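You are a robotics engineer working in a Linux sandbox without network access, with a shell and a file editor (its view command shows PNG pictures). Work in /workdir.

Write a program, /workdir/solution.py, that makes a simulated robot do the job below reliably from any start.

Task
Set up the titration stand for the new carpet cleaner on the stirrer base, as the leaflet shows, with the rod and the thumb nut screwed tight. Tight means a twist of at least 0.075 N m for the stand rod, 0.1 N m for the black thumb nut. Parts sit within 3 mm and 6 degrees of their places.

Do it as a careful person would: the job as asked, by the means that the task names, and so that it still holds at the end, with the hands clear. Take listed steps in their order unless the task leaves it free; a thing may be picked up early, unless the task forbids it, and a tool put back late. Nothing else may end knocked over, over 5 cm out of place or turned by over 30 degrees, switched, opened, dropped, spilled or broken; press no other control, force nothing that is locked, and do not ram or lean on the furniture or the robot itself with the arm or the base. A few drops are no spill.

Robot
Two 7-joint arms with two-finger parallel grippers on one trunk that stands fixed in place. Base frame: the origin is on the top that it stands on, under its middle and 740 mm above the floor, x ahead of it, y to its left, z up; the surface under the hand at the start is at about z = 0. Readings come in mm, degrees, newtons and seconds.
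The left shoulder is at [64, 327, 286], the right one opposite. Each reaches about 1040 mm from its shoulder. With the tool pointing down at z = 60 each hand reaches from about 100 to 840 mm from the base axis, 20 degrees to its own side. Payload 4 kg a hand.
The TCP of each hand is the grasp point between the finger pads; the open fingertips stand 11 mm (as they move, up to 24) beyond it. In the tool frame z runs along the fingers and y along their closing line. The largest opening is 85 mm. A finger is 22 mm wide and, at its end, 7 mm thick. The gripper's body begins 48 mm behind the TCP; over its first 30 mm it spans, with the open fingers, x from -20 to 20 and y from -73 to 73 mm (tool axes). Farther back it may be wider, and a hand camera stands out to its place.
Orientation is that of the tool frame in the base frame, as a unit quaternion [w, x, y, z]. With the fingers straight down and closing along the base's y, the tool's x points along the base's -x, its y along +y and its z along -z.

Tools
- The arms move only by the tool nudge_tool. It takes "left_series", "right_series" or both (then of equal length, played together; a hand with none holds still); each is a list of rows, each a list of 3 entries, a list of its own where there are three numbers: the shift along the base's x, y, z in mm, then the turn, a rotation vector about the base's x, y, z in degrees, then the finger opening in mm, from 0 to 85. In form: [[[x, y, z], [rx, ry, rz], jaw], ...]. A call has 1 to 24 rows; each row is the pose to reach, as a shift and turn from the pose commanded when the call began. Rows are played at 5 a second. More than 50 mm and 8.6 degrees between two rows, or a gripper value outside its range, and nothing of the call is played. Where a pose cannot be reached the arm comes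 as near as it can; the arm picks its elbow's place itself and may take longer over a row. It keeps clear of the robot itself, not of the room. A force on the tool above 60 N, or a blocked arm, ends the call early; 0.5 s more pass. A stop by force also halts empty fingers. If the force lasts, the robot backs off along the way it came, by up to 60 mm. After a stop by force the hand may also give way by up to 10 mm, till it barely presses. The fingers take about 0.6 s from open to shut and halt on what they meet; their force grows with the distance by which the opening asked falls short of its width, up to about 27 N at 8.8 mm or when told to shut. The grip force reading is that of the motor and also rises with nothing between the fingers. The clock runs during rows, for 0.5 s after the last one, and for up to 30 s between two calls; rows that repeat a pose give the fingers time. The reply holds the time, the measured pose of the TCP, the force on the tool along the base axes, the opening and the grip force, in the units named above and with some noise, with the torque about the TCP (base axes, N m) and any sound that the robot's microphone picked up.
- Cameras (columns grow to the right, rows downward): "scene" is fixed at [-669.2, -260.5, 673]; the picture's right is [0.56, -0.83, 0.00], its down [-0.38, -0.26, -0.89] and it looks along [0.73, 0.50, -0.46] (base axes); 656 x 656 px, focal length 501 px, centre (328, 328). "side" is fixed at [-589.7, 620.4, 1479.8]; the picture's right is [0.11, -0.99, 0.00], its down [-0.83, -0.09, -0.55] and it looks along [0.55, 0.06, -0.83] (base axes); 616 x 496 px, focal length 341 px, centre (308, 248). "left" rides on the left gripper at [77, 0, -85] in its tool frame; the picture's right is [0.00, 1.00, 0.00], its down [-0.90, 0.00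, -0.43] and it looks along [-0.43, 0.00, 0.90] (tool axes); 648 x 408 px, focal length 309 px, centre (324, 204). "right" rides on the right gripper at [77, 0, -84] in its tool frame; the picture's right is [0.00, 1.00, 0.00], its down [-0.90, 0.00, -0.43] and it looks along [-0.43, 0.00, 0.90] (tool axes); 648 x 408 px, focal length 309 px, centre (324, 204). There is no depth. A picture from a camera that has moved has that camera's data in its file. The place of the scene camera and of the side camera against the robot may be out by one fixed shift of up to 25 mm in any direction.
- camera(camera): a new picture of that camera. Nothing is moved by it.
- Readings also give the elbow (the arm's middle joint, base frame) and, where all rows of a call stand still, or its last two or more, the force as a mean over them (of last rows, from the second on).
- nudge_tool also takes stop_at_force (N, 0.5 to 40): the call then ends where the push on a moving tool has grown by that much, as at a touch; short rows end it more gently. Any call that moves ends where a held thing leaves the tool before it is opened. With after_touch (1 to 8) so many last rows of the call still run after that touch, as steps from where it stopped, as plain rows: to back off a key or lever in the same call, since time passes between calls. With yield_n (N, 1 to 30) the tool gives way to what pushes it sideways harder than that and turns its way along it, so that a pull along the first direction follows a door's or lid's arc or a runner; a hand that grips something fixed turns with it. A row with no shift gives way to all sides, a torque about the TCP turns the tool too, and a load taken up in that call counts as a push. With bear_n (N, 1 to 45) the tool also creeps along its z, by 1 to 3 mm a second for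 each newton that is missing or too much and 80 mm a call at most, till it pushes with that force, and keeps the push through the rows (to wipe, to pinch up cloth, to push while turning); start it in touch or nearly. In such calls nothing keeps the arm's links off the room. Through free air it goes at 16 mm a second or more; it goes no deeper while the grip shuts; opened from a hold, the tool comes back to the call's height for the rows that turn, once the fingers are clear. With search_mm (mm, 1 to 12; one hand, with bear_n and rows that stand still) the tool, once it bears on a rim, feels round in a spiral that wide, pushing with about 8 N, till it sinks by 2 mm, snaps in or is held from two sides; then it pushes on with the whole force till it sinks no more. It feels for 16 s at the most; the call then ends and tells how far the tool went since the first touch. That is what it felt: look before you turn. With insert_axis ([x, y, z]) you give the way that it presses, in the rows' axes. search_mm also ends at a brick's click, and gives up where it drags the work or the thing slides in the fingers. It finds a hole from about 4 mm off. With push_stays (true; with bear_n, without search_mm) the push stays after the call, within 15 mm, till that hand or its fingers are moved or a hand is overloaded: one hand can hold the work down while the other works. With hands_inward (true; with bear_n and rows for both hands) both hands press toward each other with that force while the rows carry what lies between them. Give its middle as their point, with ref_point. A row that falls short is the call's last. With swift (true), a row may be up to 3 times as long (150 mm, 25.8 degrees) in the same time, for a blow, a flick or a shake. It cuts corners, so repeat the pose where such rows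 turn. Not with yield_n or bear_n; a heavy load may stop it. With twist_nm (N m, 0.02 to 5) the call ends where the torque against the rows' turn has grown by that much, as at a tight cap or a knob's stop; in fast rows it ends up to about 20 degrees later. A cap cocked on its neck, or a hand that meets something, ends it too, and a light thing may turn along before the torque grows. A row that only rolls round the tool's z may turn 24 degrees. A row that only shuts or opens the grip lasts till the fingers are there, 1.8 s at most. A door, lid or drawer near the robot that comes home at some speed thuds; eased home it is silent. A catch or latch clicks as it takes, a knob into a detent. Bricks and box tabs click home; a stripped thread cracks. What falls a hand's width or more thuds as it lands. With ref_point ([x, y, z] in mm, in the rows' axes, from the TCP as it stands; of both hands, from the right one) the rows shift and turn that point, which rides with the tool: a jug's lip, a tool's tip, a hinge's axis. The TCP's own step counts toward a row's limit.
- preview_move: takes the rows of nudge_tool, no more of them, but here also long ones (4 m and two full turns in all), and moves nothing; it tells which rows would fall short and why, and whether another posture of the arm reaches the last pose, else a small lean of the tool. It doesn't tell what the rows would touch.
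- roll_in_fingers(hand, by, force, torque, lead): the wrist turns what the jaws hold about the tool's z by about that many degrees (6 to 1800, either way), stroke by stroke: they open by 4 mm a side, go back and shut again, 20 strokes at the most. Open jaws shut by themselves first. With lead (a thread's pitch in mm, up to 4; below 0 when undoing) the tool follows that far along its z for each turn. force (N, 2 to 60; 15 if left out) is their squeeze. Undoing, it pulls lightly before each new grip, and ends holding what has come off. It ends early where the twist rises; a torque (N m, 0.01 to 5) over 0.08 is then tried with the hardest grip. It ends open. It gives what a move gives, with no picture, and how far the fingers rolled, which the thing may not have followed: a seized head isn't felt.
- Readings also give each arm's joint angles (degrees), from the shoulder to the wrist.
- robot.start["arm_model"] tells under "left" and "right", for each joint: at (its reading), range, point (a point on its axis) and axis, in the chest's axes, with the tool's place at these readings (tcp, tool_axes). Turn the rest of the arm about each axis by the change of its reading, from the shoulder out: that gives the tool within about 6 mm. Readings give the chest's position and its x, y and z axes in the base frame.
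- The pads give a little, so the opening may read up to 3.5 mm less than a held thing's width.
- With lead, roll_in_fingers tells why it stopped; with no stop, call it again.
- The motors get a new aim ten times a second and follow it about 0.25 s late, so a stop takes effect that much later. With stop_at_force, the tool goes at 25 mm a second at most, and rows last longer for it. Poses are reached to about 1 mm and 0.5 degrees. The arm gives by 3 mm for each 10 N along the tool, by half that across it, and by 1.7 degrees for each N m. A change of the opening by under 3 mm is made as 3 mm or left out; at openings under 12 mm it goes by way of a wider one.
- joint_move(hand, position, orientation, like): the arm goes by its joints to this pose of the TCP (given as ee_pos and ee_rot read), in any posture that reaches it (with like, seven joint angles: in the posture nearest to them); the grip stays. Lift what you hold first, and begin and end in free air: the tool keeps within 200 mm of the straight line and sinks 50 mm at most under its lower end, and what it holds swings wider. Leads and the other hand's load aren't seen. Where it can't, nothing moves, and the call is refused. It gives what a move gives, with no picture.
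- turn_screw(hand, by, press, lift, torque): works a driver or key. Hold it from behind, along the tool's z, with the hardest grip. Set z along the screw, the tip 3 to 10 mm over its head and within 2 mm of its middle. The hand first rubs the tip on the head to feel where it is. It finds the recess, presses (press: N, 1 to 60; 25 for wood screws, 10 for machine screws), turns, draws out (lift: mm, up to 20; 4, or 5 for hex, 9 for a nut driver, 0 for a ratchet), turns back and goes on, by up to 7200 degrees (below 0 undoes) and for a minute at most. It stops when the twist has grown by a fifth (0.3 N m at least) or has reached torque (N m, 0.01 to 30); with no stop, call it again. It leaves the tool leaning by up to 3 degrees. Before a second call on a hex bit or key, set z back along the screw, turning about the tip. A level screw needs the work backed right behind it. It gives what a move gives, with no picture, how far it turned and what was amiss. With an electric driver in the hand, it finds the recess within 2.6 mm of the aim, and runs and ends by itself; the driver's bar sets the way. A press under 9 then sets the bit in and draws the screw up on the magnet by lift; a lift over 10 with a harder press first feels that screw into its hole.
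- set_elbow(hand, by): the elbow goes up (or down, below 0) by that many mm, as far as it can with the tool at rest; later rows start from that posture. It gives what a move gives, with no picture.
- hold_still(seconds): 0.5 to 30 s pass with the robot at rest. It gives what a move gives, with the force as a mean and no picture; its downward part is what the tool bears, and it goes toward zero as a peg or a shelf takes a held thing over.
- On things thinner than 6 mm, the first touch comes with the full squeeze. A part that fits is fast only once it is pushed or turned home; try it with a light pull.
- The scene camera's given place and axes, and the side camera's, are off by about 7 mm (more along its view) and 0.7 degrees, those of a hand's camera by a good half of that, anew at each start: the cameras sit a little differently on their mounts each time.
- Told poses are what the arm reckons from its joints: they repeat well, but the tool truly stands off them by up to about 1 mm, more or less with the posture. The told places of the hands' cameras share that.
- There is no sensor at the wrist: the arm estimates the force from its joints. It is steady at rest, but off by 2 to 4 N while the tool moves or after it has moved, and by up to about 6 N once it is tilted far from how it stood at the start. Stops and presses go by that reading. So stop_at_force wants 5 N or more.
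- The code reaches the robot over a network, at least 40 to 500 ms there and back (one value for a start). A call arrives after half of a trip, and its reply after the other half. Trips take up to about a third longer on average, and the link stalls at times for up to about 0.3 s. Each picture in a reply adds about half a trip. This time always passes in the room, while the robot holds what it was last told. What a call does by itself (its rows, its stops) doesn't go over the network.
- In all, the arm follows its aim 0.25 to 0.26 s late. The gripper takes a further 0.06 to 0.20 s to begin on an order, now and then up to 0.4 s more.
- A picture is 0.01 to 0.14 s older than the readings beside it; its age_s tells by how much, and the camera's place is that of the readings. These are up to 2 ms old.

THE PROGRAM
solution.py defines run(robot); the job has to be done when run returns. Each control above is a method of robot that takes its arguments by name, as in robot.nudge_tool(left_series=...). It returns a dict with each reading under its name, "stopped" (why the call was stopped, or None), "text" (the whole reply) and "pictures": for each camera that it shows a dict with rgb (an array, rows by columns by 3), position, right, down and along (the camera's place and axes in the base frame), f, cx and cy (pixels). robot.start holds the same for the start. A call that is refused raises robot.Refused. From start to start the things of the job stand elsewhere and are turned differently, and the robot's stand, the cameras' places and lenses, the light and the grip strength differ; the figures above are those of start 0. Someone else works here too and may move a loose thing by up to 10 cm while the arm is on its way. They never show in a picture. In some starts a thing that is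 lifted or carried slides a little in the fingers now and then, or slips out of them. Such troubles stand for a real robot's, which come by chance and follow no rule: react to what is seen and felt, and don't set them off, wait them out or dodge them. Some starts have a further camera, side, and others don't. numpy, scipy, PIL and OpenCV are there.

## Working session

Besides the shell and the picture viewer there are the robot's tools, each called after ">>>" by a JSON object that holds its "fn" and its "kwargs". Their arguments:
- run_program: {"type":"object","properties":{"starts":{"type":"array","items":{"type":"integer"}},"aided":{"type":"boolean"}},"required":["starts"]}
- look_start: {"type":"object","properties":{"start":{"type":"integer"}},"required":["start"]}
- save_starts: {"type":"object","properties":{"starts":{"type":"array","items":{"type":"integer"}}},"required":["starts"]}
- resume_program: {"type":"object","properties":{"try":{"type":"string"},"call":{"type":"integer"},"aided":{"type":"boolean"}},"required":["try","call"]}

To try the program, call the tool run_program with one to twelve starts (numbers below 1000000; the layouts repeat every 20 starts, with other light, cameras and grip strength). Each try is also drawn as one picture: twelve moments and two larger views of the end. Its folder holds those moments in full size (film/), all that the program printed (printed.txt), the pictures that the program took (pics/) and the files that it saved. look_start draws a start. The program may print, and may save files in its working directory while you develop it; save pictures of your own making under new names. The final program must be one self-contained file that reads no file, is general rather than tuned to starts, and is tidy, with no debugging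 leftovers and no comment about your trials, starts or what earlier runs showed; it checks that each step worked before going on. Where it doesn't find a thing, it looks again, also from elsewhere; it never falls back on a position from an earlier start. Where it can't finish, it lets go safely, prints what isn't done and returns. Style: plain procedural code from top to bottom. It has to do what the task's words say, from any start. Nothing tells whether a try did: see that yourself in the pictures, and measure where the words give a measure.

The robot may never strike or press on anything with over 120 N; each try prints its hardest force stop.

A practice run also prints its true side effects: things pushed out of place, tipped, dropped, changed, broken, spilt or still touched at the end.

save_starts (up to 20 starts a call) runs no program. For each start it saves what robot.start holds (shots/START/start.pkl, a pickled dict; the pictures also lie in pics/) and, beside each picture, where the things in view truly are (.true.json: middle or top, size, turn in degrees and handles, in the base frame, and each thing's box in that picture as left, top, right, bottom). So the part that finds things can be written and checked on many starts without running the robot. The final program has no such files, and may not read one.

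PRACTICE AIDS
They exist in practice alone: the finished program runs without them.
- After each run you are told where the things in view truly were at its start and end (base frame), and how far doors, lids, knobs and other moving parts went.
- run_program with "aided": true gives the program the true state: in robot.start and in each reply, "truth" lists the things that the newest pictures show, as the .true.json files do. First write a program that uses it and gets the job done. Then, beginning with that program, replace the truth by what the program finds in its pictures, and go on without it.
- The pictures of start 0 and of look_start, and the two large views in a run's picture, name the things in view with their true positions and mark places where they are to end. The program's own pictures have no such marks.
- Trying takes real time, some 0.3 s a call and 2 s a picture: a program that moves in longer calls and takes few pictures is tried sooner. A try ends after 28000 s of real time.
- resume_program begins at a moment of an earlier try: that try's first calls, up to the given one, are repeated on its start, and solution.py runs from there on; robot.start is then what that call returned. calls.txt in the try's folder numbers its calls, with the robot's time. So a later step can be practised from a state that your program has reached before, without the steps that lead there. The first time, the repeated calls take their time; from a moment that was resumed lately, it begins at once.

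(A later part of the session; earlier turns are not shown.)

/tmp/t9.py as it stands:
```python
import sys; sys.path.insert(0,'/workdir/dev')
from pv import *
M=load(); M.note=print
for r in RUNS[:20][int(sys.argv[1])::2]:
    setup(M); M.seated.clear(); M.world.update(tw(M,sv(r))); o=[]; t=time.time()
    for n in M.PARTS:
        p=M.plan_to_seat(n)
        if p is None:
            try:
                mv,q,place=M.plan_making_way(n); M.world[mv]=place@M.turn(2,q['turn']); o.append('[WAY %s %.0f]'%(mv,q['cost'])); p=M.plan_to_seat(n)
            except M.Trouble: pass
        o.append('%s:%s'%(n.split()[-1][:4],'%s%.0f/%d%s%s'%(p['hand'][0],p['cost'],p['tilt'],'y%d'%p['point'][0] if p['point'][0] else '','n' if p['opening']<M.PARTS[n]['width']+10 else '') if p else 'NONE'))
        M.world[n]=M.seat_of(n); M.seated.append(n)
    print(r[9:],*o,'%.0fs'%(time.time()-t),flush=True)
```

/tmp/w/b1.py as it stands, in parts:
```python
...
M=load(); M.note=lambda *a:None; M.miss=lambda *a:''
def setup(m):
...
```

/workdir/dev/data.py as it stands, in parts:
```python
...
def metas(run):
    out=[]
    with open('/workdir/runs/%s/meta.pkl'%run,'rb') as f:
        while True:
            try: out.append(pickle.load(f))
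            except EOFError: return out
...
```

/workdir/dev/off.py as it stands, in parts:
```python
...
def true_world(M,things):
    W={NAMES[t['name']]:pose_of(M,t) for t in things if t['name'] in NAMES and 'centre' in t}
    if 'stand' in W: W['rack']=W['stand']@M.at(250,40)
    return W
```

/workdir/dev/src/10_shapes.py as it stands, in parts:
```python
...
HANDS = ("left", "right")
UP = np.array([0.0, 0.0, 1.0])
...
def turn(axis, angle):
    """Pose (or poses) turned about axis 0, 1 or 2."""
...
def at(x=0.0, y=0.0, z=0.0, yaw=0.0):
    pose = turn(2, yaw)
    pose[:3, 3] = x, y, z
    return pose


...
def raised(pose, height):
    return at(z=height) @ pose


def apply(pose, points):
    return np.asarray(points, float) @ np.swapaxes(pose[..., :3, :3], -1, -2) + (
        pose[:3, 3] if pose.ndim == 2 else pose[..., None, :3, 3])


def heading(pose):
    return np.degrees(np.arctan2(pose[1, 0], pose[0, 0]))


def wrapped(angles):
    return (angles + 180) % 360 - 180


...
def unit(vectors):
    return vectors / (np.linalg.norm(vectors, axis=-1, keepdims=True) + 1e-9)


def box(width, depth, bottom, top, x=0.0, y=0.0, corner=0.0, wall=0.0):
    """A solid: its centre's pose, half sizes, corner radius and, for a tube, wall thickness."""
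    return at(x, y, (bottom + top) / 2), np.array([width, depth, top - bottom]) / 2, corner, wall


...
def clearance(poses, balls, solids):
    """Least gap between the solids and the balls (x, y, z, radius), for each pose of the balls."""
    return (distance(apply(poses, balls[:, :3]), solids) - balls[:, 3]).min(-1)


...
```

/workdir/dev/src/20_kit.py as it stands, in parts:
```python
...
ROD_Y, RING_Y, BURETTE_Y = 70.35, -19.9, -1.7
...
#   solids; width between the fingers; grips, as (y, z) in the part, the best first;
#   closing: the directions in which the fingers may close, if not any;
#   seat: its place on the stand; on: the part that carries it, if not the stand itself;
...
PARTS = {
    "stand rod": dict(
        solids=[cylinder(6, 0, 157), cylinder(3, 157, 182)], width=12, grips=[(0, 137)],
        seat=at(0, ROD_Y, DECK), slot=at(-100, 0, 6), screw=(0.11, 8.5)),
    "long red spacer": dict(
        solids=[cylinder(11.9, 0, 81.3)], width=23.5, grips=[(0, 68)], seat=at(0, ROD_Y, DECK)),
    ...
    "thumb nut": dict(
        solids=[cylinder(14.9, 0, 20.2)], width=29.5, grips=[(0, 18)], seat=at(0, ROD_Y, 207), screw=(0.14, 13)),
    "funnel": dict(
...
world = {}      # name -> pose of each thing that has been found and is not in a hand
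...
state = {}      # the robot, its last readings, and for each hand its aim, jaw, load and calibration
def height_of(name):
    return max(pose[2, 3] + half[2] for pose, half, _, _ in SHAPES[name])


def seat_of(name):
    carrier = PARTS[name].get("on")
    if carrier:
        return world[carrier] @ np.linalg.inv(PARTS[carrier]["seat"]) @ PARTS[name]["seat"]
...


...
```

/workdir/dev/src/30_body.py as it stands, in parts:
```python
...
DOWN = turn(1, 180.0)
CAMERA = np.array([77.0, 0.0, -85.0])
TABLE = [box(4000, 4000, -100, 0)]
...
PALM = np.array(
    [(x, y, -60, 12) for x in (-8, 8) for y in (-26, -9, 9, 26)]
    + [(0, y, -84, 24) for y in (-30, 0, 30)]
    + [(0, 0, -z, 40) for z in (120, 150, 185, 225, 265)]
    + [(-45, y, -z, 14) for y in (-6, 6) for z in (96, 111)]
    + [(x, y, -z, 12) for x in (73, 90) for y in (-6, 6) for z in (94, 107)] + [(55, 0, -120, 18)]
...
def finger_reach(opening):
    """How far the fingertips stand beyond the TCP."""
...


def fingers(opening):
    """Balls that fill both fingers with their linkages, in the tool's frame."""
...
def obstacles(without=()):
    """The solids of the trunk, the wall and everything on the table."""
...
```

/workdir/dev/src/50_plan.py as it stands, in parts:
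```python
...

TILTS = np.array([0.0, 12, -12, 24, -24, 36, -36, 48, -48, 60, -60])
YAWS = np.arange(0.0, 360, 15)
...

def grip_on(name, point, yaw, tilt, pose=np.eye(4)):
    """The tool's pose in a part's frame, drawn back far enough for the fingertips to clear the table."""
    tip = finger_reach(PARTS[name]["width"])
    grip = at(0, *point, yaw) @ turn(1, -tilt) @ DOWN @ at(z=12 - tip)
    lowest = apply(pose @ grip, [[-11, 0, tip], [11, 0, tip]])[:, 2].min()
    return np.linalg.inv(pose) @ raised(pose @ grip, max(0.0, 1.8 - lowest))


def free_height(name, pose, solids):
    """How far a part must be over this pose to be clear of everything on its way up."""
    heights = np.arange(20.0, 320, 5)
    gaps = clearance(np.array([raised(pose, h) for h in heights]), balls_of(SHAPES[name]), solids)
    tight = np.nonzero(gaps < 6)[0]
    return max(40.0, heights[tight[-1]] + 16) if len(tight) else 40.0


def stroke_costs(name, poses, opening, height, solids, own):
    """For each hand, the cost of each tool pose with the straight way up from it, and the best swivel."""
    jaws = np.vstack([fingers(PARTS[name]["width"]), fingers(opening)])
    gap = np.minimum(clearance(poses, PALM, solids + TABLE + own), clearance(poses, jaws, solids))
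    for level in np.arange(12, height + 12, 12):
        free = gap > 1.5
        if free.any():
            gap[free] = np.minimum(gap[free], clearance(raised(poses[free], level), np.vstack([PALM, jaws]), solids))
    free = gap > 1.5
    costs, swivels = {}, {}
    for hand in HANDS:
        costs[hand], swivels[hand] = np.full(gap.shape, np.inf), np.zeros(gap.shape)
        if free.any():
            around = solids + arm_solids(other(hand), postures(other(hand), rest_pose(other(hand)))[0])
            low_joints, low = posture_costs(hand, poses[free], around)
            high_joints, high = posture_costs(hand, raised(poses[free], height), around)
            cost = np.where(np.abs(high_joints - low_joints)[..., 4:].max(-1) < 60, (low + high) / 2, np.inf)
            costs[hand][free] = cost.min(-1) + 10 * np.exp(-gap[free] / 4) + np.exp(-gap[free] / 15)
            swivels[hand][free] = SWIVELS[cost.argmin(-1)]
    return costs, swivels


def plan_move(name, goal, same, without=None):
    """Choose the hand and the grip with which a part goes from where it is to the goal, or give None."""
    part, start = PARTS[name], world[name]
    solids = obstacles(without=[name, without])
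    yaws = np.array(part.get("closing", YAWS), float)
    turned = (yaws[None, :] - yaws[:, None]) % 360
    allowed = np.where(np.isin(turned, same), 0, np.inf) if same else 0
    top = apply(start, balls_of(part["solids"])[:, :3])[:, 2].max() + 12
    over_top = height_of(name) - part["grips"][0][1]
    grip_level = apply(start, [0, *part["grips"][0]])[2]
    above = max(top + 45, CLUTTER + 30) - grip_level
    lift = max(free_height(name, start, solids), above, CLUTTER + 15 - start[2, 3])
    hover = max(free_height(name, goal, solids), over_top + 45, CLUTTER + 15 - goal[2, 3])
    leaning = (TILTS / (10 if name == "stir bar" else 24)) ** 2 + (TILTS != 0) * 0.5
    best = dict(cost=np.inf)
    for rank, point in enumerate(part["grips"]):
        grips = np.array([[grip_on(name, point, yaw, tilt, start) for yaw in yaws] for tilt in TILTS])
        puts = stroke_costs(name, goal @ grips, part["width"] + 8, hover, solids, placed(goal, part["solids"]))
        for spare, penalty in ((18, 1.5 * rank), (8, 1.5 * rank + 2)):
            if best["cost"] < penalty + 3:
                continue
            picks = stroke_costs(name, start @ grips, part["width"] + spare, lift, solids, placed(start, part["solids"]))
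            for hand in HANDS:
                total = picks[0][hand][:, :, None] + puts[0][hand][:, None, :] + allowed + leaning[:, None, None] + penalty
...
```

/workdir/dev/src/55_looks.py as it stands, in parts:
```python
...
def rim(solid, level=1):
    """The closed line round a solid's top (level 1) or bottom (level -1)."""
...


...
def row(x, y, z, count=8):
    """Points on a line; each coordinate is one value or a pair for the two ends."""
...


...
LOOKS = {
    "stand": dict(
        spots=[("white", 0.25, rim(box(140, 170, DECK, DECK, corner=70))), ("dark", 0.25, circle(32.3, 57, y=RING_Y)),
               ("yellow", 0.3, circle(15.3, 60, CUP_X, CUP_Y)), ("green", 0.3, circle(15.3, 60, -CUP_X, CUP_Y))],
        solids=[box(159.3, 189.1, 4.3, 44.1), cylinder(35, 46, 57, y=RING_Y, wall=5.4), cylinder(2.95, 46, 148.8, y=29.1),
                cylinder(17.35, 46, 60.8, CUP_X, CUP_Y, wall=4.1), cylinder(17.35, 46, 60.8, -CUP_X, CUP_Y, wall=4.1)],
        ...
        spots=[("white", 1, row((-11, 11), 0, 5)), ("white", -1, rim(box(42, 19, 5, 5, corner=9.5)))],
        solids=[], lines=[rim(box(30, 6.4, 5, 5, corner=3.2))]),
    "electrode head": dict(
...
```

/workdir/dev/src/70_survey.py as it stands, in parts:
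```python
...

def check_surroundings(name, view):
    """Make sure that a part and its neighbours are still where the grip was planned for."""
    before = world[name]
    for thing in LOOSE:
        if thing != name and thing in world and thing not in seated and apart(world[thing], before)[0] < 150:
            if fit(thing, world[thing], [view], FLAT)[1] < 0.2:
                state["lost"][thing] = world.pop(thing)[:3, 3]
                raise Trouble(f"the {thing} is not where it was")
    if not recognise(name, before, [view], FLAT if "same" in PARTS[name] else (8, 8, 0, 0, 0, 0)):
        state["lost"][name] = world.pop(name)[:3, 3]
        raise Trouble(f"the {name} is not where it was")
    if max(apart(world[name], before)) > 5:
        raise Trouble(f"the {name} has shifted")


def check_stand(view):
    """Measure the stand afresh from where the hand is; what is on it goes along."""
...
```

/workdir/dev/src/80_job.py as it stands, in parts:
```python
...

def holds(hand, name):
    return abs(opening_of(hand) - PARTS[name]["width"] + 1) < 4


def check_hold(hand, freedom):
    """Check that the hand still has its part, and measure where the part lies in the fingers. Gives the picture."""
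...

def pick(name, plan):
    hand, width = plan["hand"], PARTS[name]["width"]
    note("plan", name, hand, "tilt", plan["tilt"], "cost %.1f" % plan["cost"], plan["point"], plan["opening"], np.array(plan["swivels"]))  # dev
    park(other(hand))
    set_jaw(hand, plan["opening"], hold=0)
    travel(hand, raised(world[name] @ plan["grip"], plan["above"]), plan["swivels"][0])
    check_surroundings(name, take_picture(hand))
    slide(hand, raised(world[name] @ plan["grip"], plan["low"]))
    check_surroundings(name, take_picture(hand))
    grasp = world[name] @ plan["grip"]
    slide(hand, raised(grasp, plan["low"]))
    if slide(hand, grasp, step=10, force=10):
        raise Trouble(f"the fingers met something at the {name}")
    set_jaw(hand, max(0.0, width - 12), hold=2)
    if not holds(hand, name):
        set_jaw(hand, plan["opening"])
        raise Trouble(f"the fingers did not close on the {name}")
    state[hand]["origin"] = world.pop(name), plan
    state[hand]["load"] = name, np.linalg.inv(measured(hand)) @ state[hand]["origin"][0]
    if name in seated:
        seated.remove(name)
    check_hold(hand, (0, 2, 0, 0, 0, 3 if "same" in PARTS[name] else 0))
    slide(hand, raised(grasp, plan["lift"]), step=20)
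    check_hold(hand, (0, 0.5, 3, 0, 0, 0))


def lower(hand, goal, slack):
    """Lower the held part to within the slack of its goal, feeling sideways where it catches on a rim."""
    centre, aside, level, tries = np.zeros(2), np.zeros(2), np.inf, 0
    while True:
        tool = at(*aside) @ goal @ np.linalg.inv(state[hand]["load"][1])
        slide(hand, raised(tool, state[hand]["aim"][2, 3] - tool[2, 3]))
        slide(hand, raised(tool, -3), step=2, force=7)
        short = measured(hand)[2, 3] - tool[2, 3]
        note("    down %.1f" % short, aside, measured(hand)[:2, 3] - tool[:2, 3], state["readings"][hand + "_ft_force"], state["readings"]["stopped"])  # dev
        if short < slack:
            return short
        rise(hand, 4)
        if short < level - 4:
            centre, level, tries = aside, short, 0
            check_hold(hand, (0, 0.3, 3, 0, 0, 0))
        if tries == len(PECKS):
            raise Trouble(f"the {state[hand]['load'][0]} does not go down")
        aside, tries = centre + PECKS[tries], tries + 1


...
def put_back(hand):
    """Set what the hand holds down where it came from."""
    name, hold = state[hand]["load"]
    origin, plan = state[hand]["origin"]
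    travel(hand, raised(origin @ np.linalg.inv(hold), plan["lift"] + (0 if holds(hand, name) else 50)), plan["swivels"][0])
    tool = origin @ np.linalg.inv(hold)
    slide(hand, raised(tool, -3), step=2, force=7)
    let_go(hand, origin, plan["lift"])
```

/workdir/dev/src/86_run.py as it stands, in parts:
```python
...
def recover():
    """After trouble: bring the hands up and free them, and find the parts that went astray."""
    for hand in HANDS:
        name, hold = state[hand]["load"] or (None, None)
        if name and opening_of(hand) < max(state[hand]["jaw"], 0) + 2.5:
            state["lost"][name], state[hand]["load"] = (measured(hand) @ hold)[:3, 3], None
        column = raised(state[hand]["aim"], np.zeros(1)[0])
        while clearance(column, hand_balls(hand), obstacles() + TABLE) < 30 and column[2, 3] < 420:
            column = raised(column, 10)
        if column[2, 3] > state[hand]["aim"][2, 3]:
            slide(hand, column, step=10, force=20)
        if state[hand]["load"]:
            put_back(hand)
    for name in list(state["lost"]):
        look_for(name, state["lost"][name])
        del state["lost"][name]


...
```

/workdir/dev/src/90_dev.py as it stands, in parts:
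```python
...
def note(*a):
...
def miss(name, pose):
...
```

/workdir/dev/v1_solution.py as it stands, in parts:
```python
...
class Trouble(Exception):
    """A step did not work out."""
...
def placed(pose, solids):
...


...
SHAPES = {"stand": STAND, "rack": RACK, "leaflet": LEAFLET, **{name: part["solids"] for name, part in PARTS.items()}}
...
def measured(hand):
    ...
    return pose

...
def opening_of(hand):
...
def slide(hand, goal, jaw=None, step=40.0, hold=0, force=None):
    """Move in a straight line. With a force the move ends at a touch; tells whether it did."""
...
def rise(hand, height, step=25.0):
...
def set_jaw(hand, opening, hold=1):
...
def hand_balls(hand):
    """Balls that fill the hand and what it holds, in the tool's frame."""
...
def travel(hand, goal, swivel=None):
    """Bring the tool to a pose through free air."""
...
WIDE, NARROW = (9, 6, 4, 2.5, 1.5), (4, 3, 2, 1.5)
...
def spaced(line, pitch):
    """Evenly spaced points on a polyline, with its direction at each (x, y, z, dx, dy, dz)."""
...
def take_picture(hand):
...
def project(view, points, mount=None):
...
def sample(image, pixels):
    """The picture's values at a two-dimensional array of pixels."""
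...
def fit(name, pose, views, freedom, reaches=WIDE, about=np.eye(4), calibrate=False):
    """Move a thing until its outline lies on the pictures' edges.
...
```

```bash
cd /workdir/dev/src && cp -r ../src ../src_v1 && python3 - <<'E'
import re
def sub(f,a,b,n=1):
    s=open(f).read(); assert s.count(a)>=1,(f,a); open(f,'w').write(s.replace(a,b) if n==0 else s.replace(a,b,n))
# kit
sub('20_kit.py','grips=[(0, 18)], seat=at(0, ROD_Y, 207), screw=(0.14, 13))','grips=[(0, 18), (0, 25)], lying=(0, 16),\n        seat=at(0, ROD_Y, 207), screw=(0.14, 13))')
sub('20_kit.py','width=12, grips=[(0, 137)],','width=12, grips=[(0, 137)], lying=(0, 105),')
sub('20_kit.py','#   closing: the directions','#   lying: the grip for when it has fallen over, if another; closing: the directions')
# planner
s=open('50_plan.py').read()
s=s.replace('TILTS = np.array([0.0, 12, -12, 24, -24, 36, -36, 48, -48, 60, -60])','TILTS = np.array([0.0] + [side * tilt for tilt in (6, 12, 18, 24, 36, 48, 60, 72, 84) for side in (1, -1)])')
s=s.replace('''    gap = np.minimum(clearance(poses, PALM, solids + TABLE + own), clearance(poses, jaws, solids))
    for level in np.arange(12, height + 12, 12):
        free = gap > 1.5
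        if free.any():
            gap[free] = np.minimum(gap[free], clearance(raised(poses[free], level), np.vstack([PALM, jaws]), solids))
''','''    level_jaws = (np.abs(poses[..., 2, 1]) < 0.1) & (poses[..., 2, 2] < 0) & (clearance(poses, jaws, TABLE) > 1)
    gap = np.where(level_jaws, clearance(poses, PALM, TABLE + own), 0)
    for level in np.arange(0, height + 12, 12):
        free = gap > 1.5
        if free.any():
            gap[free] = np.minimum(gap[free], clearance(raised(poses[free], level), np.vstack([PALM, jaws]), solids))
''')
s=s.replace('''    yaws = np.array(part.get("closing", YAWS), float)
    turned = (yaws[None, :] - yaws[:, None]) % 360
''','''    yaws, points = np.array(part.get("closing", YAWS), float), part["grips"]
    if is_lying(start):
        yaws, points = YAWS + np.round(np.degrees(np.arctan2(start[2, 1], start[2, 0]))), [part.get("lying", points[0])]
    turned = (yaws[None, :] - yaws[:, None]) % 360
''')
s=s.replace('''    over_top = height_of(name) - part["grips"][0][1]
    grip_level = apply(start, [0, *part["grips"][0]])[2]
''','''    over_top = height_of(name) - points[0][1]
    grip_level = apply(start, [0, *points[0]])[2]
''')
s=s.replace('''    leaning = (TILTS / (10 if name == "stir bar" else 24)) ** 2 + (TILTS != 0) * 0.5
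''','''    leaning = (TILTS / (11 if name == "stir bar" else 46)) ** 2 + (TILTS != 0) * 0.5
''')
s=s.replace('enumerate(part["grips"])','enumerate(points)')
s=s.replace('''            for hand in HANDS:
                total = picks[0][hand][:, :, None] + puts[0][hand][:, None, :] + allowed + leaning[:, None, None] + penalty
''','''            slant = (np.degrees(np.arccos(-(start @ grips)[..., 2, 2].clip(-1, 1))) / 28) ** 2 + leaning[:, None] + penalty
            for hand in HANDS:
                total = (picks[0][hand] + slant)[:, :, None] + puts[0][hand][:, None, :] + allowed
''')
open('50_plan.py','w').write(s)
sub('10_shapes.py','def wrapped(angles):','def is_lying(pose):\n    return pose[2, 2] < 0.7\n\n\ndef wrapped(angles):')
sub('55_looks.py','solids=[], lines=[rim(box(30, 6.4, 5, 5, corner=3.2))]),','solids=[], lines=[np.c_[[15.2, 9.5, -9.5, -15.2, -15.2, -9.5, 9.5, 15.2, 15.2],\n                                [0.9, 2.8, 2.8, 0.9, -0.9, -2.8, -2.8, -0.9, 0.9], np.full(9, 4.0)]]),')
E
cat > /workdir/dev/src/84_bar.py <<'E'


# ---------------------------------------------------------------- the stir bar in the beaker

PROBE = "temperature probe"
FLOOR_RADIUS = 24.5     # how far from the beaker's middle the probe's tip may go
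# Where the probe's tip can touch the bar, and the way that it pushes there, in the bar's frame.
PUSHES = [(np.array(point) * side, np.array(way) * side) for side in (1, -1) for point, way in
          [((along, -6, 0), (0, 1, 0)) for along in (-10, -5, 0, 5, 10)] + [((-16.5, 0, 0), (1, 0, 0))]]


def best_bar_pose(view, poses):
    """Of many poses, the one in which the bar is most evenly brighter than what is round it, and its score."""
    edge = np.vstack([spaced(LOOKS["stir bar"]["lines"][0], 1.5), [[15.2, 0, 4, 0, 1, 0], [-15.2, 0, 4, 0, -1, 0]] * 3])
    brightness, inward = np.log(view["image"].mean(-1) + 6), np.cross(UP, edge[:, 3:])
    inner, outer = (sample(brightness, project(view, apply(poses, edge[:, :3] + side * inward))) for side in (0.8, -0.8))
    scores = np.tanh((inner - outer) / 0.08).mean(-1)
    return poses[scores.argmax()], scores.max()


def poses_round(pose, reach, pitch, swing, angle):
    """A grid of poses, shifted and turned from a pose."""
    steps = np.arange(-reach, reach + pitch / 2, pitch)
    shifts = np.array([at(x, y) for x in steps for y in steps])
    return (pose @ shifts[:, None] @ turn(2, np.arange(-swing, swing, angle))).reshape(-1, 4, 4)


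def look_into_beaker(hand):
    """Find the stir bar from straight over the beaker; where a reflection hides it, from a little aside."""
    aim = state[hand]["aim"]
    for aside in ((0, 0), (20, 0), (-10, 18), (-10, -18)):
        pose = at(*(seat_of("stir bar")[:3, 3] - apply(aim, CAMERA))[:2] + aside) @ aim
        while clearance(pose, hand_balls(hand), obstacles()) < 12:
            pose = raised(pose, 10)
        travel(hand, pose)
        view = check_hold(hand) if state[hand]["load"] else take_picture(hand)
        check_stand(view)
        seat = seat_of("stir bar")
        poses = poses_round(seat, 22, 1, 90, 6)
        inside = np.linalg.norm(apply(poses, row((-13, 13), 0, 0, 2)) - seat[:3, 3], axis=-1).max(-1) < FLOOR_RADIUS
        pose, score = best_bar_pose(view, poses_round(best_bar_pose(view, poses[inside])[0], 1, 0.25, 5, 0.5))
        note("  in beaker %.2f" % score, (np.linalg.inv(seat) @ pose)[:2, 3], "%.0f" % heading(np.linalg.inv(seat) @ pose), miss("stir bar", pose))  # dev
        if score > 0.65:
            world["stir bar"] = pose
            return
    lose("stir bar")


def bar_error(bar):
    """How far the bar is off its seat: the distance and the angle."""
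    bar = np.linalg.inv(seat_of("stir bar")) @ bar
    return np.linalg.norm(bar[:2, 3]), abs(wrapped(2 * heading(bar))) / 2


def bar_is_centred():
    off, askew = bar_error(world["stir bar"])
    return off < 1.9 and askew < 3.8


def best_push():
    """Start and end of the push that brings the bar nearest to its seat; an off-centre push also turns it.

    Where the bar lies at the wall, the tip comes down on its sloping flank and wedges it away.
    """
    bar, centre, best = world["stir bar"], seat_of("stir bar")[:3, 3], (np.inf, None, None)
    own_seat = apply(world["stand"], PARTS[PROBE]["seat"][:3, 3] * [1, 1, 0]) + centre * UP
    for point, way in PUSHES:
        gaps = [gap for gap in np.arange(3.5, -2.6, -1) if np.linalg.norm(apply(bar, point - way * gap) - centre) < FLOOR_RADIUS]
        lever = np.cross(point, way)[2]
        for length in np.arange(0.5, 8.1, 0.5) if gaps else []:
            ends = apply(bar, [point - way * gaps[0], point + way * length])
            share = length / (100 + lever ** 2)
            off, askew = bar_error(bar @ at(*(100 * share * way), np.degrees(lever * share)))
            cost = np.hypot(off, askew / 3) + max(0.0, 1.5 - gaps[0]) + 2 * (np.linalg.norm(ends - own_seat, axis=1).min() < 4)
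            if cost < best[0]:
                best = cost, *ends
    note("  push", *[apply(np.linalg.inv(bar), p) for p in best[1:]], "%.1f" % best[0])  # dev
    return best[1:]


def centre_bar():
    """The fingers cannot reach the beaker's floor: where the bar has rolled aside, nudge it with the steel probe."""
    goal = raised(seat_of("stir bar"), 2.0)
    plan = None if bar_is_centred() else plan_move(PROBE, goal, None, "stir bar")
    if plan is None:
        return
    hand = plan["hand"]

    def tool_for(tip, height=0.0):
        return at(*(tip - goal[:3, 3])[:2], height) @ goal @ turn(2, plan["turn"]) @ np.linalg.inv(state[hand]["load"][1])

    pick(PROBE, plan)
    travel(hand, tool_for(goal[:3, 3], 105), plan["swivels"][1])
    look_into_beaker(hand)
    for _ in range(20):
        if bar_is_centred():
            break
        start, end = best_push()
        travel(hand, tool_for(start, 105), plan["swivels"][1])
        check_hold(hand)
        slide(hand, tool_for(start, 105))
        if slide(hand, tool_for(start), step=4, force=7):
            note("  touched %.1f" % (measured(hand)[2, 3] - tool_for(start)[2, 3]), state["readings"][hand + "_ft_force"])  # dev
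            rise(hand, 1.5)
        height = state[hand]["aim"][2, 3] - tool_for(start)[2, 3]
        if height < 4.5:
            slide(hand, tool_for(end, height), step=1.0, force=7)
            slide(hand, tool_for(end + unit(start - end), height))
        rise(hand, 105 - height)
        look_into_beaker(hand)
    put_back(hand)
E
cd /workdir/dev; sed -i 's/M.note=print/M.note=print/' /tmp/t9.py; (python3 /tmp/t9.py 0 > /tmp/w/t9a.txt 2>&1 &) ; python3 /tmp/t9.py 1 > /tmp/w/t9b.txt 2>&1; sleep 15; cat /tmp/w/t9a.txt /tmp/w/t9b.txt
```

```text
0 rod:l2/0 spac:l6/-24 beak:r3/-6 bar:r7/0 head:l3/-12y26 prob:l3/-12 elec:l3/0 spac:r4/0 bure:l1/0 arm:l2/0 nut:l10/-6 funn:l2/0 vial:l3/12 vial:l3/12 6s
2 rod:r2/0 spac:r7/36 beak:l2/0 bar:r7/0 head:r3/-12y26 prob:r2/0 elec:r2/0 spac:l5/0 bure:r1/0 arm:r2/0 nut:l4/0 funn:r2/0 vial:l2/12 vial:r3/12 6s
4 rod:l2/0 spac:r6/-24 beak:l2/0 bar:r9/0 head:l3/-12y26 prob:l3/-12 elec:l3/0 spac:l4/0 bure:l1/0 arm:r2/-12 nut:r4/0 funn:l2/0 vial:r3/12 vial:l3/12 6s
6 rod:l2/0 spac:l6/-24 beak:l2/0 bar:l7/0 head:l3/-12y26 prob:l2/0 elec:l2/0 spac:l4/0 bure:l1/0 arm:l4/18 nut:l4/0 funn:l2/0 vial:l3/0 vial:l3/12 7s
8 rod:l2/0 spac:r6/-24 beak:r2/0 bar:r19/-18n head:l3/-12y26 prob:l3/-12 elec:l3/0 spac:r4/0 bure:l1/0 arm:l2/0 nut:l4/0 funn:l2/0 vial:l3/12 vial:l3/12 6s
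10 rod:r2/0 spac:r6/-24 beak:l2/0 bar:r10/12 head:l3/-12y26 prob:r2/0 elec:r2/0 spac:r5/12 bure:r1/0 arm:r2/0 nut:r4/0 funn:r2/0 vial:l4/24 vial:r2/12 6s
12 rod:l2/0 spac:r6/-24 beak:l2/0 bar:r11/0n head:l3/-12y26 prob:l2/0 elec:l2/0 spac:l4/0 bure:l1/0 arm:l3/0 nut:r4/0 funn:l2/0 vial:l4/-18 vial:l3/12 7s
14 rod:l2/0 spac:r6/-24 beak:l3/-12 bar:l7/0 head:l2/-12y26 prob:l2/0 elec:l2/0 spac:l4/0 bure:l1/0 arm:l2/0 nut:r6/18 funn:l2/0 vial:l3/6 vial:l2/12 7s
16 rod:l2/0 spac:r6/-24 beak:l2/0 bar:l8/0 head:l3/-12y26 prob:l3/-12 elec:l3/0 spac:l4/0 bure:l1/0 arm:l2/0 nut:r4/0 funn:l2/0 vial:l3/12 vial:r3/12 6s
18 rod:l2/0 spac:r6/-24 beak:l2/0 bar:r7/0 head:r3/-12y26 prob:l3/-12 elec:l3/0 spac:r4/0 bure:l1/0 arm:r2/0 nut:l6/12 funn:l2/0 vial:l3/12 vial:r3/12 7s
1 rod:r2/0 spac:r6/-24 beak:l2/0 bar:l8/0 head:r3/-12y26 prob:r2/0 elec:r2/0 spac:r5/-18 bure:r1/0 arm:r4/0 nut:r4/12 funn:r2/0 vial:l2/12 vial:l3/12 6s
3 rod:r2/0 spac:l6/-24 beak:r3/6 bar:r7/0 head:r3/-12y26 prob:r2/0 elec:r2/0 spac:r4/0 bure:r1/0 arm:r2/0 nut:r6/6 funn:r2/0 vial:l2/12 vial:l3/-18 6s
5 rod:l2/0 spac:r6/-24 beak:l2/0 bar:l8/0 head:l3/-12y26 prob:l2/0 elec:l2/0 spac:l4/0 bure:l1/0 arm:l2/0 nut:r5/0 funn:l2/0 vial:l3/6 vial:l3/12 7s
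7 rod:l2/0 spac:r6/-24 beak:l3/-12 bar:r7/0 head:l3/-12y26 prob:l2/0 elec:l2/0 spac:l4/0 bure:l1/0 arm:l2/6 nut:l4/0 funn:l2/0 vial:l3/6 vial:l2/12 7s
9 rod:l2/0 spac:l6/-24 beak:l2/0 bar:r8/0 head:l3/-18y26 prob:l2/0 elec:l2/0 spac:l4/0 bure:l1/0 arm:l3/6 nut:r4/0 funn:l2/0 vial:l3/6 vial:l2/12 8s
11 rod:l2/0 spac:l6/-24 beak:l2/0 bar:r8/0 head:l3/-12y26 prob:l2/0 elec:l2/0 spac:l4/0 bure:l1/0 arm:l2/0 nut:r4/0 funn:l2/0 vial:l3/6 vial:l2/12 7s
13 rod:r2/0 spac:l6/-24 beak:l3/0 bar:l8/0 head:l3/24y26 prob:r2/0 elec:r2/0 spac:r4/0 bure:r1/0 arm:r8/-24y14 nut:l5/18 funn:r2/0 vial:l2/12 vial:r2/12 7s
15 rod:l2/0 spac:r6/-24 beak:l2/0 bar:r11/18 head:l3/-12y26 prob:l3/-12 elec:l3/0 spac:l4/0 bure:l1/0 arm:r2/0 nut:l4/0 funn:l2/0 vial:r3/12 vial:l3/12 6s
17 rod:l2/0 spac:r6/-24 beak:l2/0 bar:r11/12 head:l3/-12y26 prob:l3/-12 elec:l3/0 spac:l4/0 bure:l1/0 arm:l2/0 nut:r4/0 funn:l2/0 vial:r3/12 vial:l3/12 7s
19 rod:l2/0 spac:l6/-24 beak:l2/0 bar:l8/0 head:l3/-12y26 prob:l2/0 elec:l2/0 spac:l4/0 bure:l1/0 arm:l2/0 nut:l4/0 funn:l2/0 vial:l3/0 vial:l3/-18 6s
```

```bash
cd /workdir/dev/src && python3 - <<'E'
def sub(f,a,b):
    s=open(f).read(); assert s.count(a)==1,(f,a,s.count(a)); open(f,'w').write(s.replace(a,b))
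s=open('50_plan.py').read()
a=s.index('def grip_on'); b=s.index('def free_height')
s=s[:a]+'''def grip_on(name, point, yaw, tilt, pose=np.eye(4)):
    """The tool's pose in a part's frame, drawn back far enough for the fingertips to clear what the part rests on."""
    level = apply(pose, [0, *point])[2] - (0.0 if is_lying(pose) else pose[2, 3])
    slant = abs(np.arccos(min(pose[2, 2], 1.0)) - np.radians(abs(tilt)))
    depth = np.clip((level - 1.8 - 11 * np.sin(slant)) / max(np.cos(slant), 0.1), -3, 12)
    return at(0, *point, yaw) @ turn(1, -tilt) @ DOWN @ at(z=depth - finger_reach(PARTS[name]["width"]))


'''+s[b:]
open('50_plan.py','w').write(s)

s=open('80_job.py').read()
a=s.index('def holds'); b=s.index('def pick')
s=s[:a]+'''def is_empty(hand):
    return opening_of(hand) < 4.5


def check_hold(hand, freedom=(0, 0.5, 3, 0, 0, 0)):
    """Check that the hand still has its part, and measure how far that has slid in the fingers. Gives the picture."""
    name, hold = state[hand]["load"]
    if is_empty(hand):
        raise Trouble(f"the {name} slipped out")
    view, grip = take_picture(hand), np.linalg.inv(hold)
    about = at(*grip[:3, 3], np.degrees(np.arctan2(-grip[0, 1], grip[1, 1])))
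    best, pose = 0.35, view["tool"] @ hold
    for slid in (0, 7, 14, 21) if freedom[2] else (0,):
        fitted, support = fit(name, raised(view["tool"] @ hold, -slid), [view],
                              np.add(freedom, [0, 0, 0, 0, 0, 2 * ("same" in PARTS[name])]), WIDE, about)
        if support > best + 0.07 * (slid > 0) and name != "stir bar":
            best, pose = support, fitted
    note("    hold", name, "%.2f" % best, "op", opening_of(hand), (np.linalg.inv(view["tool"] @ hold @ about) @ pose @ about)[:3, 3], miss(name, pose))  # dev
    state[hand]["load"] = name, np.linalg.inv(view["tool"]) @ pose
    view["screens"] += placed(pose, SHAPES[name])
    return view


'''+s[b:]
s=s.replace('''    set_jaw(hand, max(0.0, width - 12), hold=2)
    if not holds(hand, name):
''','''    set_jaw(hand, 0.0, hold=2)
    if abs(opening_of(hand) - width + 1) > 4:
''')
s=s.replace('check_hold(hand, (0, 2, 0, 0, 0, 3 if "same" in PARTS[name] else 0))','check_hold(hand, (0, 2, 0, 0, 0, 0))')
s=s.replace('check_hold(hand, (0, 0.5, 3, 0, 0, 0))','check_hold(hand)').replace('check_hold(hand, (0, 0.3, 3, 0, 0, 0))','check_hold(hand)')
s=s.replace('plan["lift"] + (0 if holds(hand, name) else 50))','plan["lift"] + 15)')
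open('80_job.py','w').write(s)
sub('70_survey.py','def check_surroundings(name, view):','''def lose(name):
    """A thing is not where it was thought to be: forget its place, so that it is looked for."""
    state["lost"][name] = world.pop(name)[:3, 3]
    raise Trouble(f"the {name} is not where it was")


def check_surroundings(name, view):''')
sub('70_survey.py','''                state["lost"][thing] = world.pop(thing)[:3, 3]
                raise Trouble(f"the {thing} is not where it was")
''','''                lose(thing)
''')
sub('70_survey.py','''        state["lost"][name] = world.pop(name)[:3, 3]
        raise Trouble(f"the {name} is not where it was")
''','''        lose(name)
''')
sub('86_run.py','opening_of(hand) < max(state[hand]["jaw"], 0) + 2.5','is_empty(hand)')
sub('86_run.py','raised(state[hand]["aim"], np.zeros(1)[0])','state[hand]["aim"]')
E
cat > /tmp/w/h1.py <<'E'
import sys; sys.path.insert(0,'/tmp/w')
from b1 import *
out={}
for run in ['022_start1','022_start5','022_start11','025_start16']:
    for m in metas(run):
        if not m['tag'].startswith('check_hold') or m['load'][0]=='stir bar': continue
        if run.startswith('025') and m['load'][0]!='beaker': continue
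        for fake in (0,5,11,17):
            v=setup(m); W=true_world(M,m['truth']); n,hold=m['load']
            if n not in W: continue
            M.take_picture=lambda h:v
            M.state[m['hand']]['load']=n,np.linalg.inv(v['tool'])@M.raised(v['tool']@hold,fake)
            M.check_hold(m['hand'])
            p=v['tool']@M.state[m['hand']]['load'][1]
            out.setdefault((n,fake),[]).append(p[2,3]-W[n][2,3])
for k,a in out.items(): print(k,np.round(a).astype(int))
E
time python3 /tmp/w/h1.py
```

```text
('stand rod', 0) [ 0  0 -1  0  0 -1  0 -1 -1]
('stand rod', 5) [5 5 6 3 4 4 4 4 3]
('stand rod', 11) [-10  11  -2  11  10  10  -2  10  -3]
('stand rod', 17) [-3 16 16  0 16  2 -4  0  1]
('long red spacer', 0) [-1 -1  0  0 -1 -1 -1 -1  2]
('long red spacer', 5) [-1 -1  0  0 -1 -1 -1 -1  2]
('long red spacer', 11) [-1 -1  0  0 -1 -1 -1 -1  2]
('long red spacer', 17) [-1 -1  0  0 -1 -1 -1 -1  2]
('beaker', 0) [ 0  0  0  0  0  0  0  0  1  0  1 17 16  0  0 -1]
('beaker', 5) [ 0  0  0  0  0  0  0  0  2  0  1 22 21  0  0 -1]
('beaker', 11) [ 0  0  0  0  0  0  0  0  2  0  1 28 27  0  0 11]
('beaker', 17) [ 0  0  0  0  0  0  0  0  2  0 35 34 33  0  0 17]
('electrode head', 0) [ 0  0 -1 -1  0  1  1  0  0  1  0]
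('electrode head', 5) [ 0  0 -1 -1  0  1  1  0  0  1  0]
('electrode head', 11) [ 0  0 -1 -1  0  1  1  0  0  1  0]
('electrode head', 17) [ 0  0 -1 -1  0  1  1  0  0  1  0]
('temperature probe', 0) [ 0 -1  1 -1  0 -1  0  0 -1]
('temperature probe', 5) [ 0 -1  1 -1  0 -1  0  0 -1]
('temperature probe', 11) [ 0 -1  1 -1  0 -1  0  0 -1]
('temperature probe', 17) [ 0 -1  1 -1  0 -1  0  0 -1]
('pH electrode', 0) [ 0  0  1  0  0  0  0  0 -1]
('pH electrode', 5) [ 0  0  3  0  0  0  0  1 -2]
('pH electrode', 11) [ 0  0  1  0  1  0  0  0 -2]
('pH electrode', 17) [ 0  0  1  0  0 15  0  0 -1]
('short black spacer', 0) [ 0  0  0  0 -1  0  0  0  0]
('short black spacer', 5) [ 0  0  0  0 -1  0  0  0  0]
('short black spacer', 11) [ 0 -1  0  0 -1  0  0  0  0]
('short black spacer', 17) [ 0  0  0  0 -1  0  0  0  0]
('burette', 0) [ 0 -1  0  0  1  0  0  1  0]
('burette', 5) [ 0 -1  1  0  2  0  1  1  2]
('burette', 11) [ 0 -1  0  0  1  0  1  1  0]
('burette', 17) [ 0 -1  0  0  1  0  0  1  2]
('burette arm', 0) [0 0 0 0 0 0 0 0 0]
('burette arm', 5) [0 0 0 0 0 0 0 0 0]
('burette arm', 11) [0 0 0 0 0 0 0 0 0]
('burette arm', 17) [0 0 0 0 0 0 0 0 0]
('thumb nut', 0) [ 1  1  0  0  0  0  0  0 -1]
('thumb nut', 5) [ 1  1  0  0  0  0  0  0 -1]
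('thumb nut', 11) [ 1  1  0  0  0  0  0  0 -1]
('thumb nut', 17) [ 1  1  0  0  0  0  0  0 -1]
('funnel', 0) [0 1 1 0 0 0 0 0 0]
('funnel', 5) [0 1 1 0 0 0 0 0 0]
('funnel', 11) [0 1 1 0 0 0 0 0 0]
('funnel', 17) [0 1 1 0 0 0 0 0 0]
('yellow vial', 0) [0 0 0 0 0 1 0 1 2]
('yellow vial', 5) [0 0 0 0 0 1 0 1 2]
('yellow vial', 11) [0 0 0 0 0 1 0 1 2]
('yellow vial', 17) [0 0 0 0 0 1 0 1 2]
('green vial', 0) [ 0  0  0 -1  0  0  0  0  0]
('green vial', 5) [ 0  0  0 -1  0  0  0  0  0]
('green vial', 11) [ 0  0  0 -1  0  0  0  0  0]
('green vial', 17) [ 0  0  0 -1  0  0  0  0  0]
real	0m45.755s
user	0m45.454s
sys	0m0.444s
```

```bash
cd /workdir; for r in 022_start1 022_start5 022_start11; do echo == $r; grep -E "down|screw|SEAT" runs/$r/log.txt | cut -c1-130 ; done
```

```text
== 022_start1
 213.7     down 4.9 [0. 0.] [-0.4 -0.3] [-1.4, 1.0, 0.5] stopped in row 6 (right hand): the force on the tool changed by as much a
 216.4 SEAT stand rod err [ -0.4  -0.2 -85.1] yaw -0 tilt 0
 216.4 screw stand rod right 1.2626238787045607
 422.9   screwed stand rod -1.1 the twist at the wrist rose to the torque asked for 53.0 [-0.13, 0.08, 0.12]
 473.1     down -0.0 [0. 0.] [0.3 0. ] [0.6, 0.0, -0.4] stopped in row 23 (right hand): the force on the tool changed by as much a
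 477.0 SEAT long red spacer err [  -0.6    1.1 -201. ] yaw -5 tilt 0
 511.5     down -0.1 [0. 0.] [ 0.4 -0.3] [-1.1, 0.2, 4.9] None
 514.4 SEAT beaker err [  0.4  -0.7 -57. ] yaw 0 tilt 0
 540.6 SEAT stir bar err [ -0.5   0.4 -89. ] yaw -0 tilt 0
 580.6     down 75.6 [0. 0.] [0.4 0.1] [-0.1, -0.1, -0.7] stopped in row 6 (right hand): the force on the tool changed by as much 
 592.6     down 0.0 [0. 0.] [0.1 0.1] [-0.1, 0.5, 0.6] stopped in row 22 (right hand): the force on the tool changed by as much as
 595.8 SEAT electrode head err [ -1.4  -0.6 -80. ] yaw 0 tilt 0
 631.9     down 0.9 [0. 0.] [-0.4  0.1] [-0.1, -0.1, 0.0] stopped in row 13 (right hand): the force on the tool changed by as much
 634.7 SEAT temperature probe err [  -0.    -0.3 -101. ] yaw 0 tilt 0
 674.2     down 1.7 [0. 0.] [-0.5  0.3] [0.9, 1.0, 0.1] stopped in row 15 (right hand): the force on the tool changed by as much a
 677.1 SEAT pH electrode err [   0.2    0.2 -106. ] yaw 0 tilt 0
 717.7     down 0.5 [0. 0.] [0.1 0.3] [0.7, -0.5, 1.4] stopped in row 12 (right hand): the force on the tool changed by as much as
 720.6 SEAT short black spacer err [   0.8    0.1 -101. ] yaw -96 tilt 1
 746.8     down -0.2 [0. 0.] [0.5 0.5] [0.3, -0.7, 1.4] stopped in row 13 (right hand): the force on the tool changed by as much a
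 749.3 SEAT burette err [ -0.6  -0.3 -63. ] yaw 1 tilt 0
 788.9     down 0.3 [0. 0.] [-0.  -0.1] [-1.0, 0.1, 0.9] stopped in row 10 (right hand): the force on the tool changed by as much 
 791.6 SEAT burette arm err [ -1.4  -0.  -96. ] yaw -0 tilt 0
 815.8     down 6.7 [0. 0.] [-0.1  0.3] [-1.1, -1.3, -0.1] stopped in row 3 (right hand): the force on the tool changed by as much
 818.0 SEAT thumb nut err [ -0.1  -0.2 -39.3] yaw -85 tilt 0
 818.0 screw thumb nut right 6.6975377877744755
1027.5   screwed thumb nut 0.6 the twist at the wrist rose to the torque asked for 101.0 [-0.02, 0.12, 0.04]
1053.0     down 0.5 [0. 0.] [0.8 0.6] [-1.2, -0.7, 7.3] None
1055.8 SEAT funnel err [ -0.2   0.  -49. ] yaw 0 tilt 1
1096.5     down 0.4 [0. 0.] [-0. -1.] [-1.5, 2.0, 6.0] None
1099.4 SEAT yellow vial err [  0.5  -1.8 -63. ] yaw 53 tilt 1
1137.5     down -0.4 [0. 0.] [ 0.3 -0.7] [-1.1, -0.3, 2.3] None
1139.9 SEAT green vial err [ -0.3  -1.4 -63. ] yaw -69 tilt 0
== 022_start5
 191.8     down 5.2 [0. 0.] [-1.2  0.6] [-0.5, 2.0, -1.5] stopped in row 5 (left hand): the force on the tool changed by as much a
 194.3 SEAT stand rod err [ -0.2   1.7 -85.8] yaw 0 tilt 0
 194.3 screw stand rod left 1.3259044132496243
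 397.3   screwed stand rod -0.7 the twist at the wrist rose to the torque asked for 42.0 [-0.06, 0.02, 0.13]
 451.6     down -0.5 [0. 0.] [0.1 0.1] [-1.9, 1.7, 4.3] None
 455.4 SEAT long red spacer err [   2.2   -0.6 -203. ] yaw -71 tilt 0
 484.2     down -0.3 [0. 0.] [ 0.5 -0.1] [1.0, 0.2, 1.4] stopped in row 10 (left hand): the force on the tool changed by as much a
 486.6 SEAT beaker err [  0.1   0.1 -56. ] yaw -1 tilt 0
 509.1 SEAT stir bar err [ -1.3   0.2 -89. ] yaw -180 tilt 1
 594.4     down 0.4 [0. 0.] [-0.2 -0.2] [-0.1, 0.5, 2.5] stopped in row 22 (left hand): the force on the tool changed by as much a
 597.2 SEAT electrode head err [   0.1    1.  -120. ] yaw 0 tilt 0
 631.4     down -1.0 [0. 0.] [ 0.2 -0.2] [0.0, 0.0, 2.1] stopped in row 12 (left hand): the force on the tool changed by as much a
 634.1 SEAT temperature probe err [   0.3    1.8 -101. ] yaw -1 tilt 0
 672.5     down 0.4 [0. 0.] [-0.2  0.4] [0.8, -0.2, 1.4] stopped in row 15 (left hand): the force on the tool changed by as much a
 675.3 SEAT pH electrode err [  -2.2    1.3 -105. ] yaw 0 tilt 0
 707.1     down -0.2 [0. 0.] [ 0.1 -0. ] [0.7, -0.8, 1.8] stopped in row 12 (left hand): the force on the tool changed by as much 
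 709.9 SEAT short black spacer err [  -1.2    0.5 -101. ] yaw -69 tilt 0
 734.5     down 0.1 [0. 0.] [-0.2 -0.2] [0.9, 1.2, 1.3] stopped in row 13 (left hand): the force on the tool changed by as much as
 737.0 SEAT burette err [  0.8   0.8 -63. ] yaw -1 tilt 0
 770.0     down -0.6 [0. 0.] [ 0.5 -0.1] [1.1, 0.2, 2.4] stopped in row 10 (left hand): the force on the tool changed by as much a
 772.5 SEAT burette arm err [  0.4   0.3 -96. ] yaw -180 tilt 0
 810.1     down 5.9 [0. 0.] [-0.8  0.4] [-1.0, 2.0, 2.1] stopped in row 3 (right hand): the force on the tool changed by as much a
 812.2 SEAT thumb nut err [  0.7  -0.5 -40.1] yaw -166 tilt 0
 812.2 screw thumb nut left 6.76031078074843
1025.3   screwed thumb nut -0.1 the twist at the wrist rose to the torque asked for 70.0 [-0.13, 0.03, -0.01]
1050.1     down 0.4 [0. 0.] [ 0.4 -0.3] [0.1, 0.5, 2.0] stopped in row 7 (left hand): the force on the tool changed by as much as 
1052.2 SEAT funnel err [ -0.1   0.4 -49. ] yaw 0 tilt 1
1085.6     down 0.8 [0. 0.] [-0.2 -0.3] [0.7, 0.6, 2.0] stopped in row 14 (left hand): the force on the tool changed by as much as
1088.0 SEAT yellow vial err [ -1.3   1.6 -63. ] yaw 152 tilt 0
1119.2     down -0.3 [0. 0.] [-0.4 -0.4] [0.0, 0.0, 1.6] stopped in row 13 (left hand): the force on the tool changed by as much a
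1121.5 SEAT green vial err [  0.4   0.4 -64. ] yaw -156 tilt 1
== 022_start11
 203.1     down 5.5 [0. 0.] [-0.7  0.6] [-0.4, 2.7, -0.5] stopped in row 4 (left hand): the force on the tool changed by as much a
 205.9 SEAT stand rod err [ -1.5  -0.2 -84.5] yaw 0 tilt 0
 205.9 screw stand rod left 1.325171885024924
 413.1   screwed stand rod -0.5 the twist at the wrist rose to the torque asked for 42.0 [-0.17, 0.05, 0.13]
 459.3     down 1.6 [0. 0.] [0.6 0.2] [1.4, 0.1, 0.8] stopped in row 22 (left hand): the force on the tool changed by as much as w
 463.1 SEAT long red spacer err [   1.2   -0.4 -201. ] yaw -69 tilt 0
 503.4     down 1.5 [0. 0.] [ 0.4 -0.2] [1.1, 0.4, 0.9] stopped in row 10 (left hand): the force on the tool changed by as much as
 506.0 SEAT beaker err [ -1.3  -1.3 -56. ] yaw 3 tilt 0
 570.2 SEAT stir bar err [  0.8   0.5 -89. ] yaw -0 tilt 0
 617.0     down 0.7 [0. 0.] [0.2 0.5] [0.5, 1.9, 0.5] stopped in row 22 (left hand): the force on the tool changed by as much as w
 620.1 SEAT electrode head err [  -0.2   -1.2 -120. ] yaw -0 tilt 0
 657.7     down -0.9 [0. 0.] [ 0.7 -0. ] [-0.3, 1.7, 5.3] None
 661.3 SEAT temperature probe err [  -0.4   -0.3 -101. ] yaw -0 tilt 0
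 703.1     down -0.9 [0. 0.] [ 0.2 -0.1] [-0.1, 1.9, 5.0] None
 706.5 SEAT pH electrode err [  -1.6   -0.8 -106. ] yaw -0 tilt 0
 739.0     down 0.8 [0. 0.] [-0.   0.2] [0.7, 1.1, 0.4] stopped in row 12 (left hand): the force on the tool changed by as much as
 742.1 SEAT short black spacer err [   0.4   -1.5 -101. ] yaw 51 tilt 0
 769.2     down 0.7 [0. 0.] [ 0.1 -0.4] [1.1, 1.4, 1.5] stopped in row 13 (left hand): the force on the tool changed by as much as
 771.8 SEAT burette err [  0.8  -0.2 -64. ] yaw -1 tilt 0
 806.1     down 1.0 [0. 0.] [ 0.6 -0.4] [1.0, 0.1, 1.3] stopped in row 10 (left hand): the force on the tool changed by as much as
 809.0 SEAT burette arm err [ -0.3  -0.6 -96. ] yaw -180 tilt 0
 848.4     down 5.2 [0. 0.] [0.  0.2] [0.0, 1.4, 2.0] stopped in row 3 (right hand): the force on the tool changed by as much as w
 850.8 SEAT thumb nut err [  1.7  -0.6 -41.8] yaw -111 tilt 0
 850.8 screw thumb nut left 6.765542436335764
1069.2   screwed thumb nut -0.9 the twist at the wrist rose to the torque asked for 101.0 [-0.23, 0.16, 0.02]
1097.0     down 0.0 [0. 0.] [ 0.2 -0.5] [0.6, 0.7, 0.2] stopped in row 7 (left hand): the force on the tool changed by as much as 
1099.4 SEAT funnel err [ -0.4   1.2 -49. ] yaw 0 tilt 1
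1133.4     down 1.9 [0. 0.] [-0.4 -0.4] [-0.5, 0.9, 1.0] stopped in row 13 (left hand): the force on the tool changed by as much a
1136.0 SEAT yellow vial err [  0.1  -2.  -60. ] yaw -71 tilt 0
1170.2     down -0.3 [0. 0.] [ 0.3 -0.4] [0.7, 1.5, 1.5] stopped in row 13 (left hand): the force on the tool changed by as much a
1172.8 SEAT green vial err [  0.8   1.2 -61. ] yaw -117 tilt 0
```

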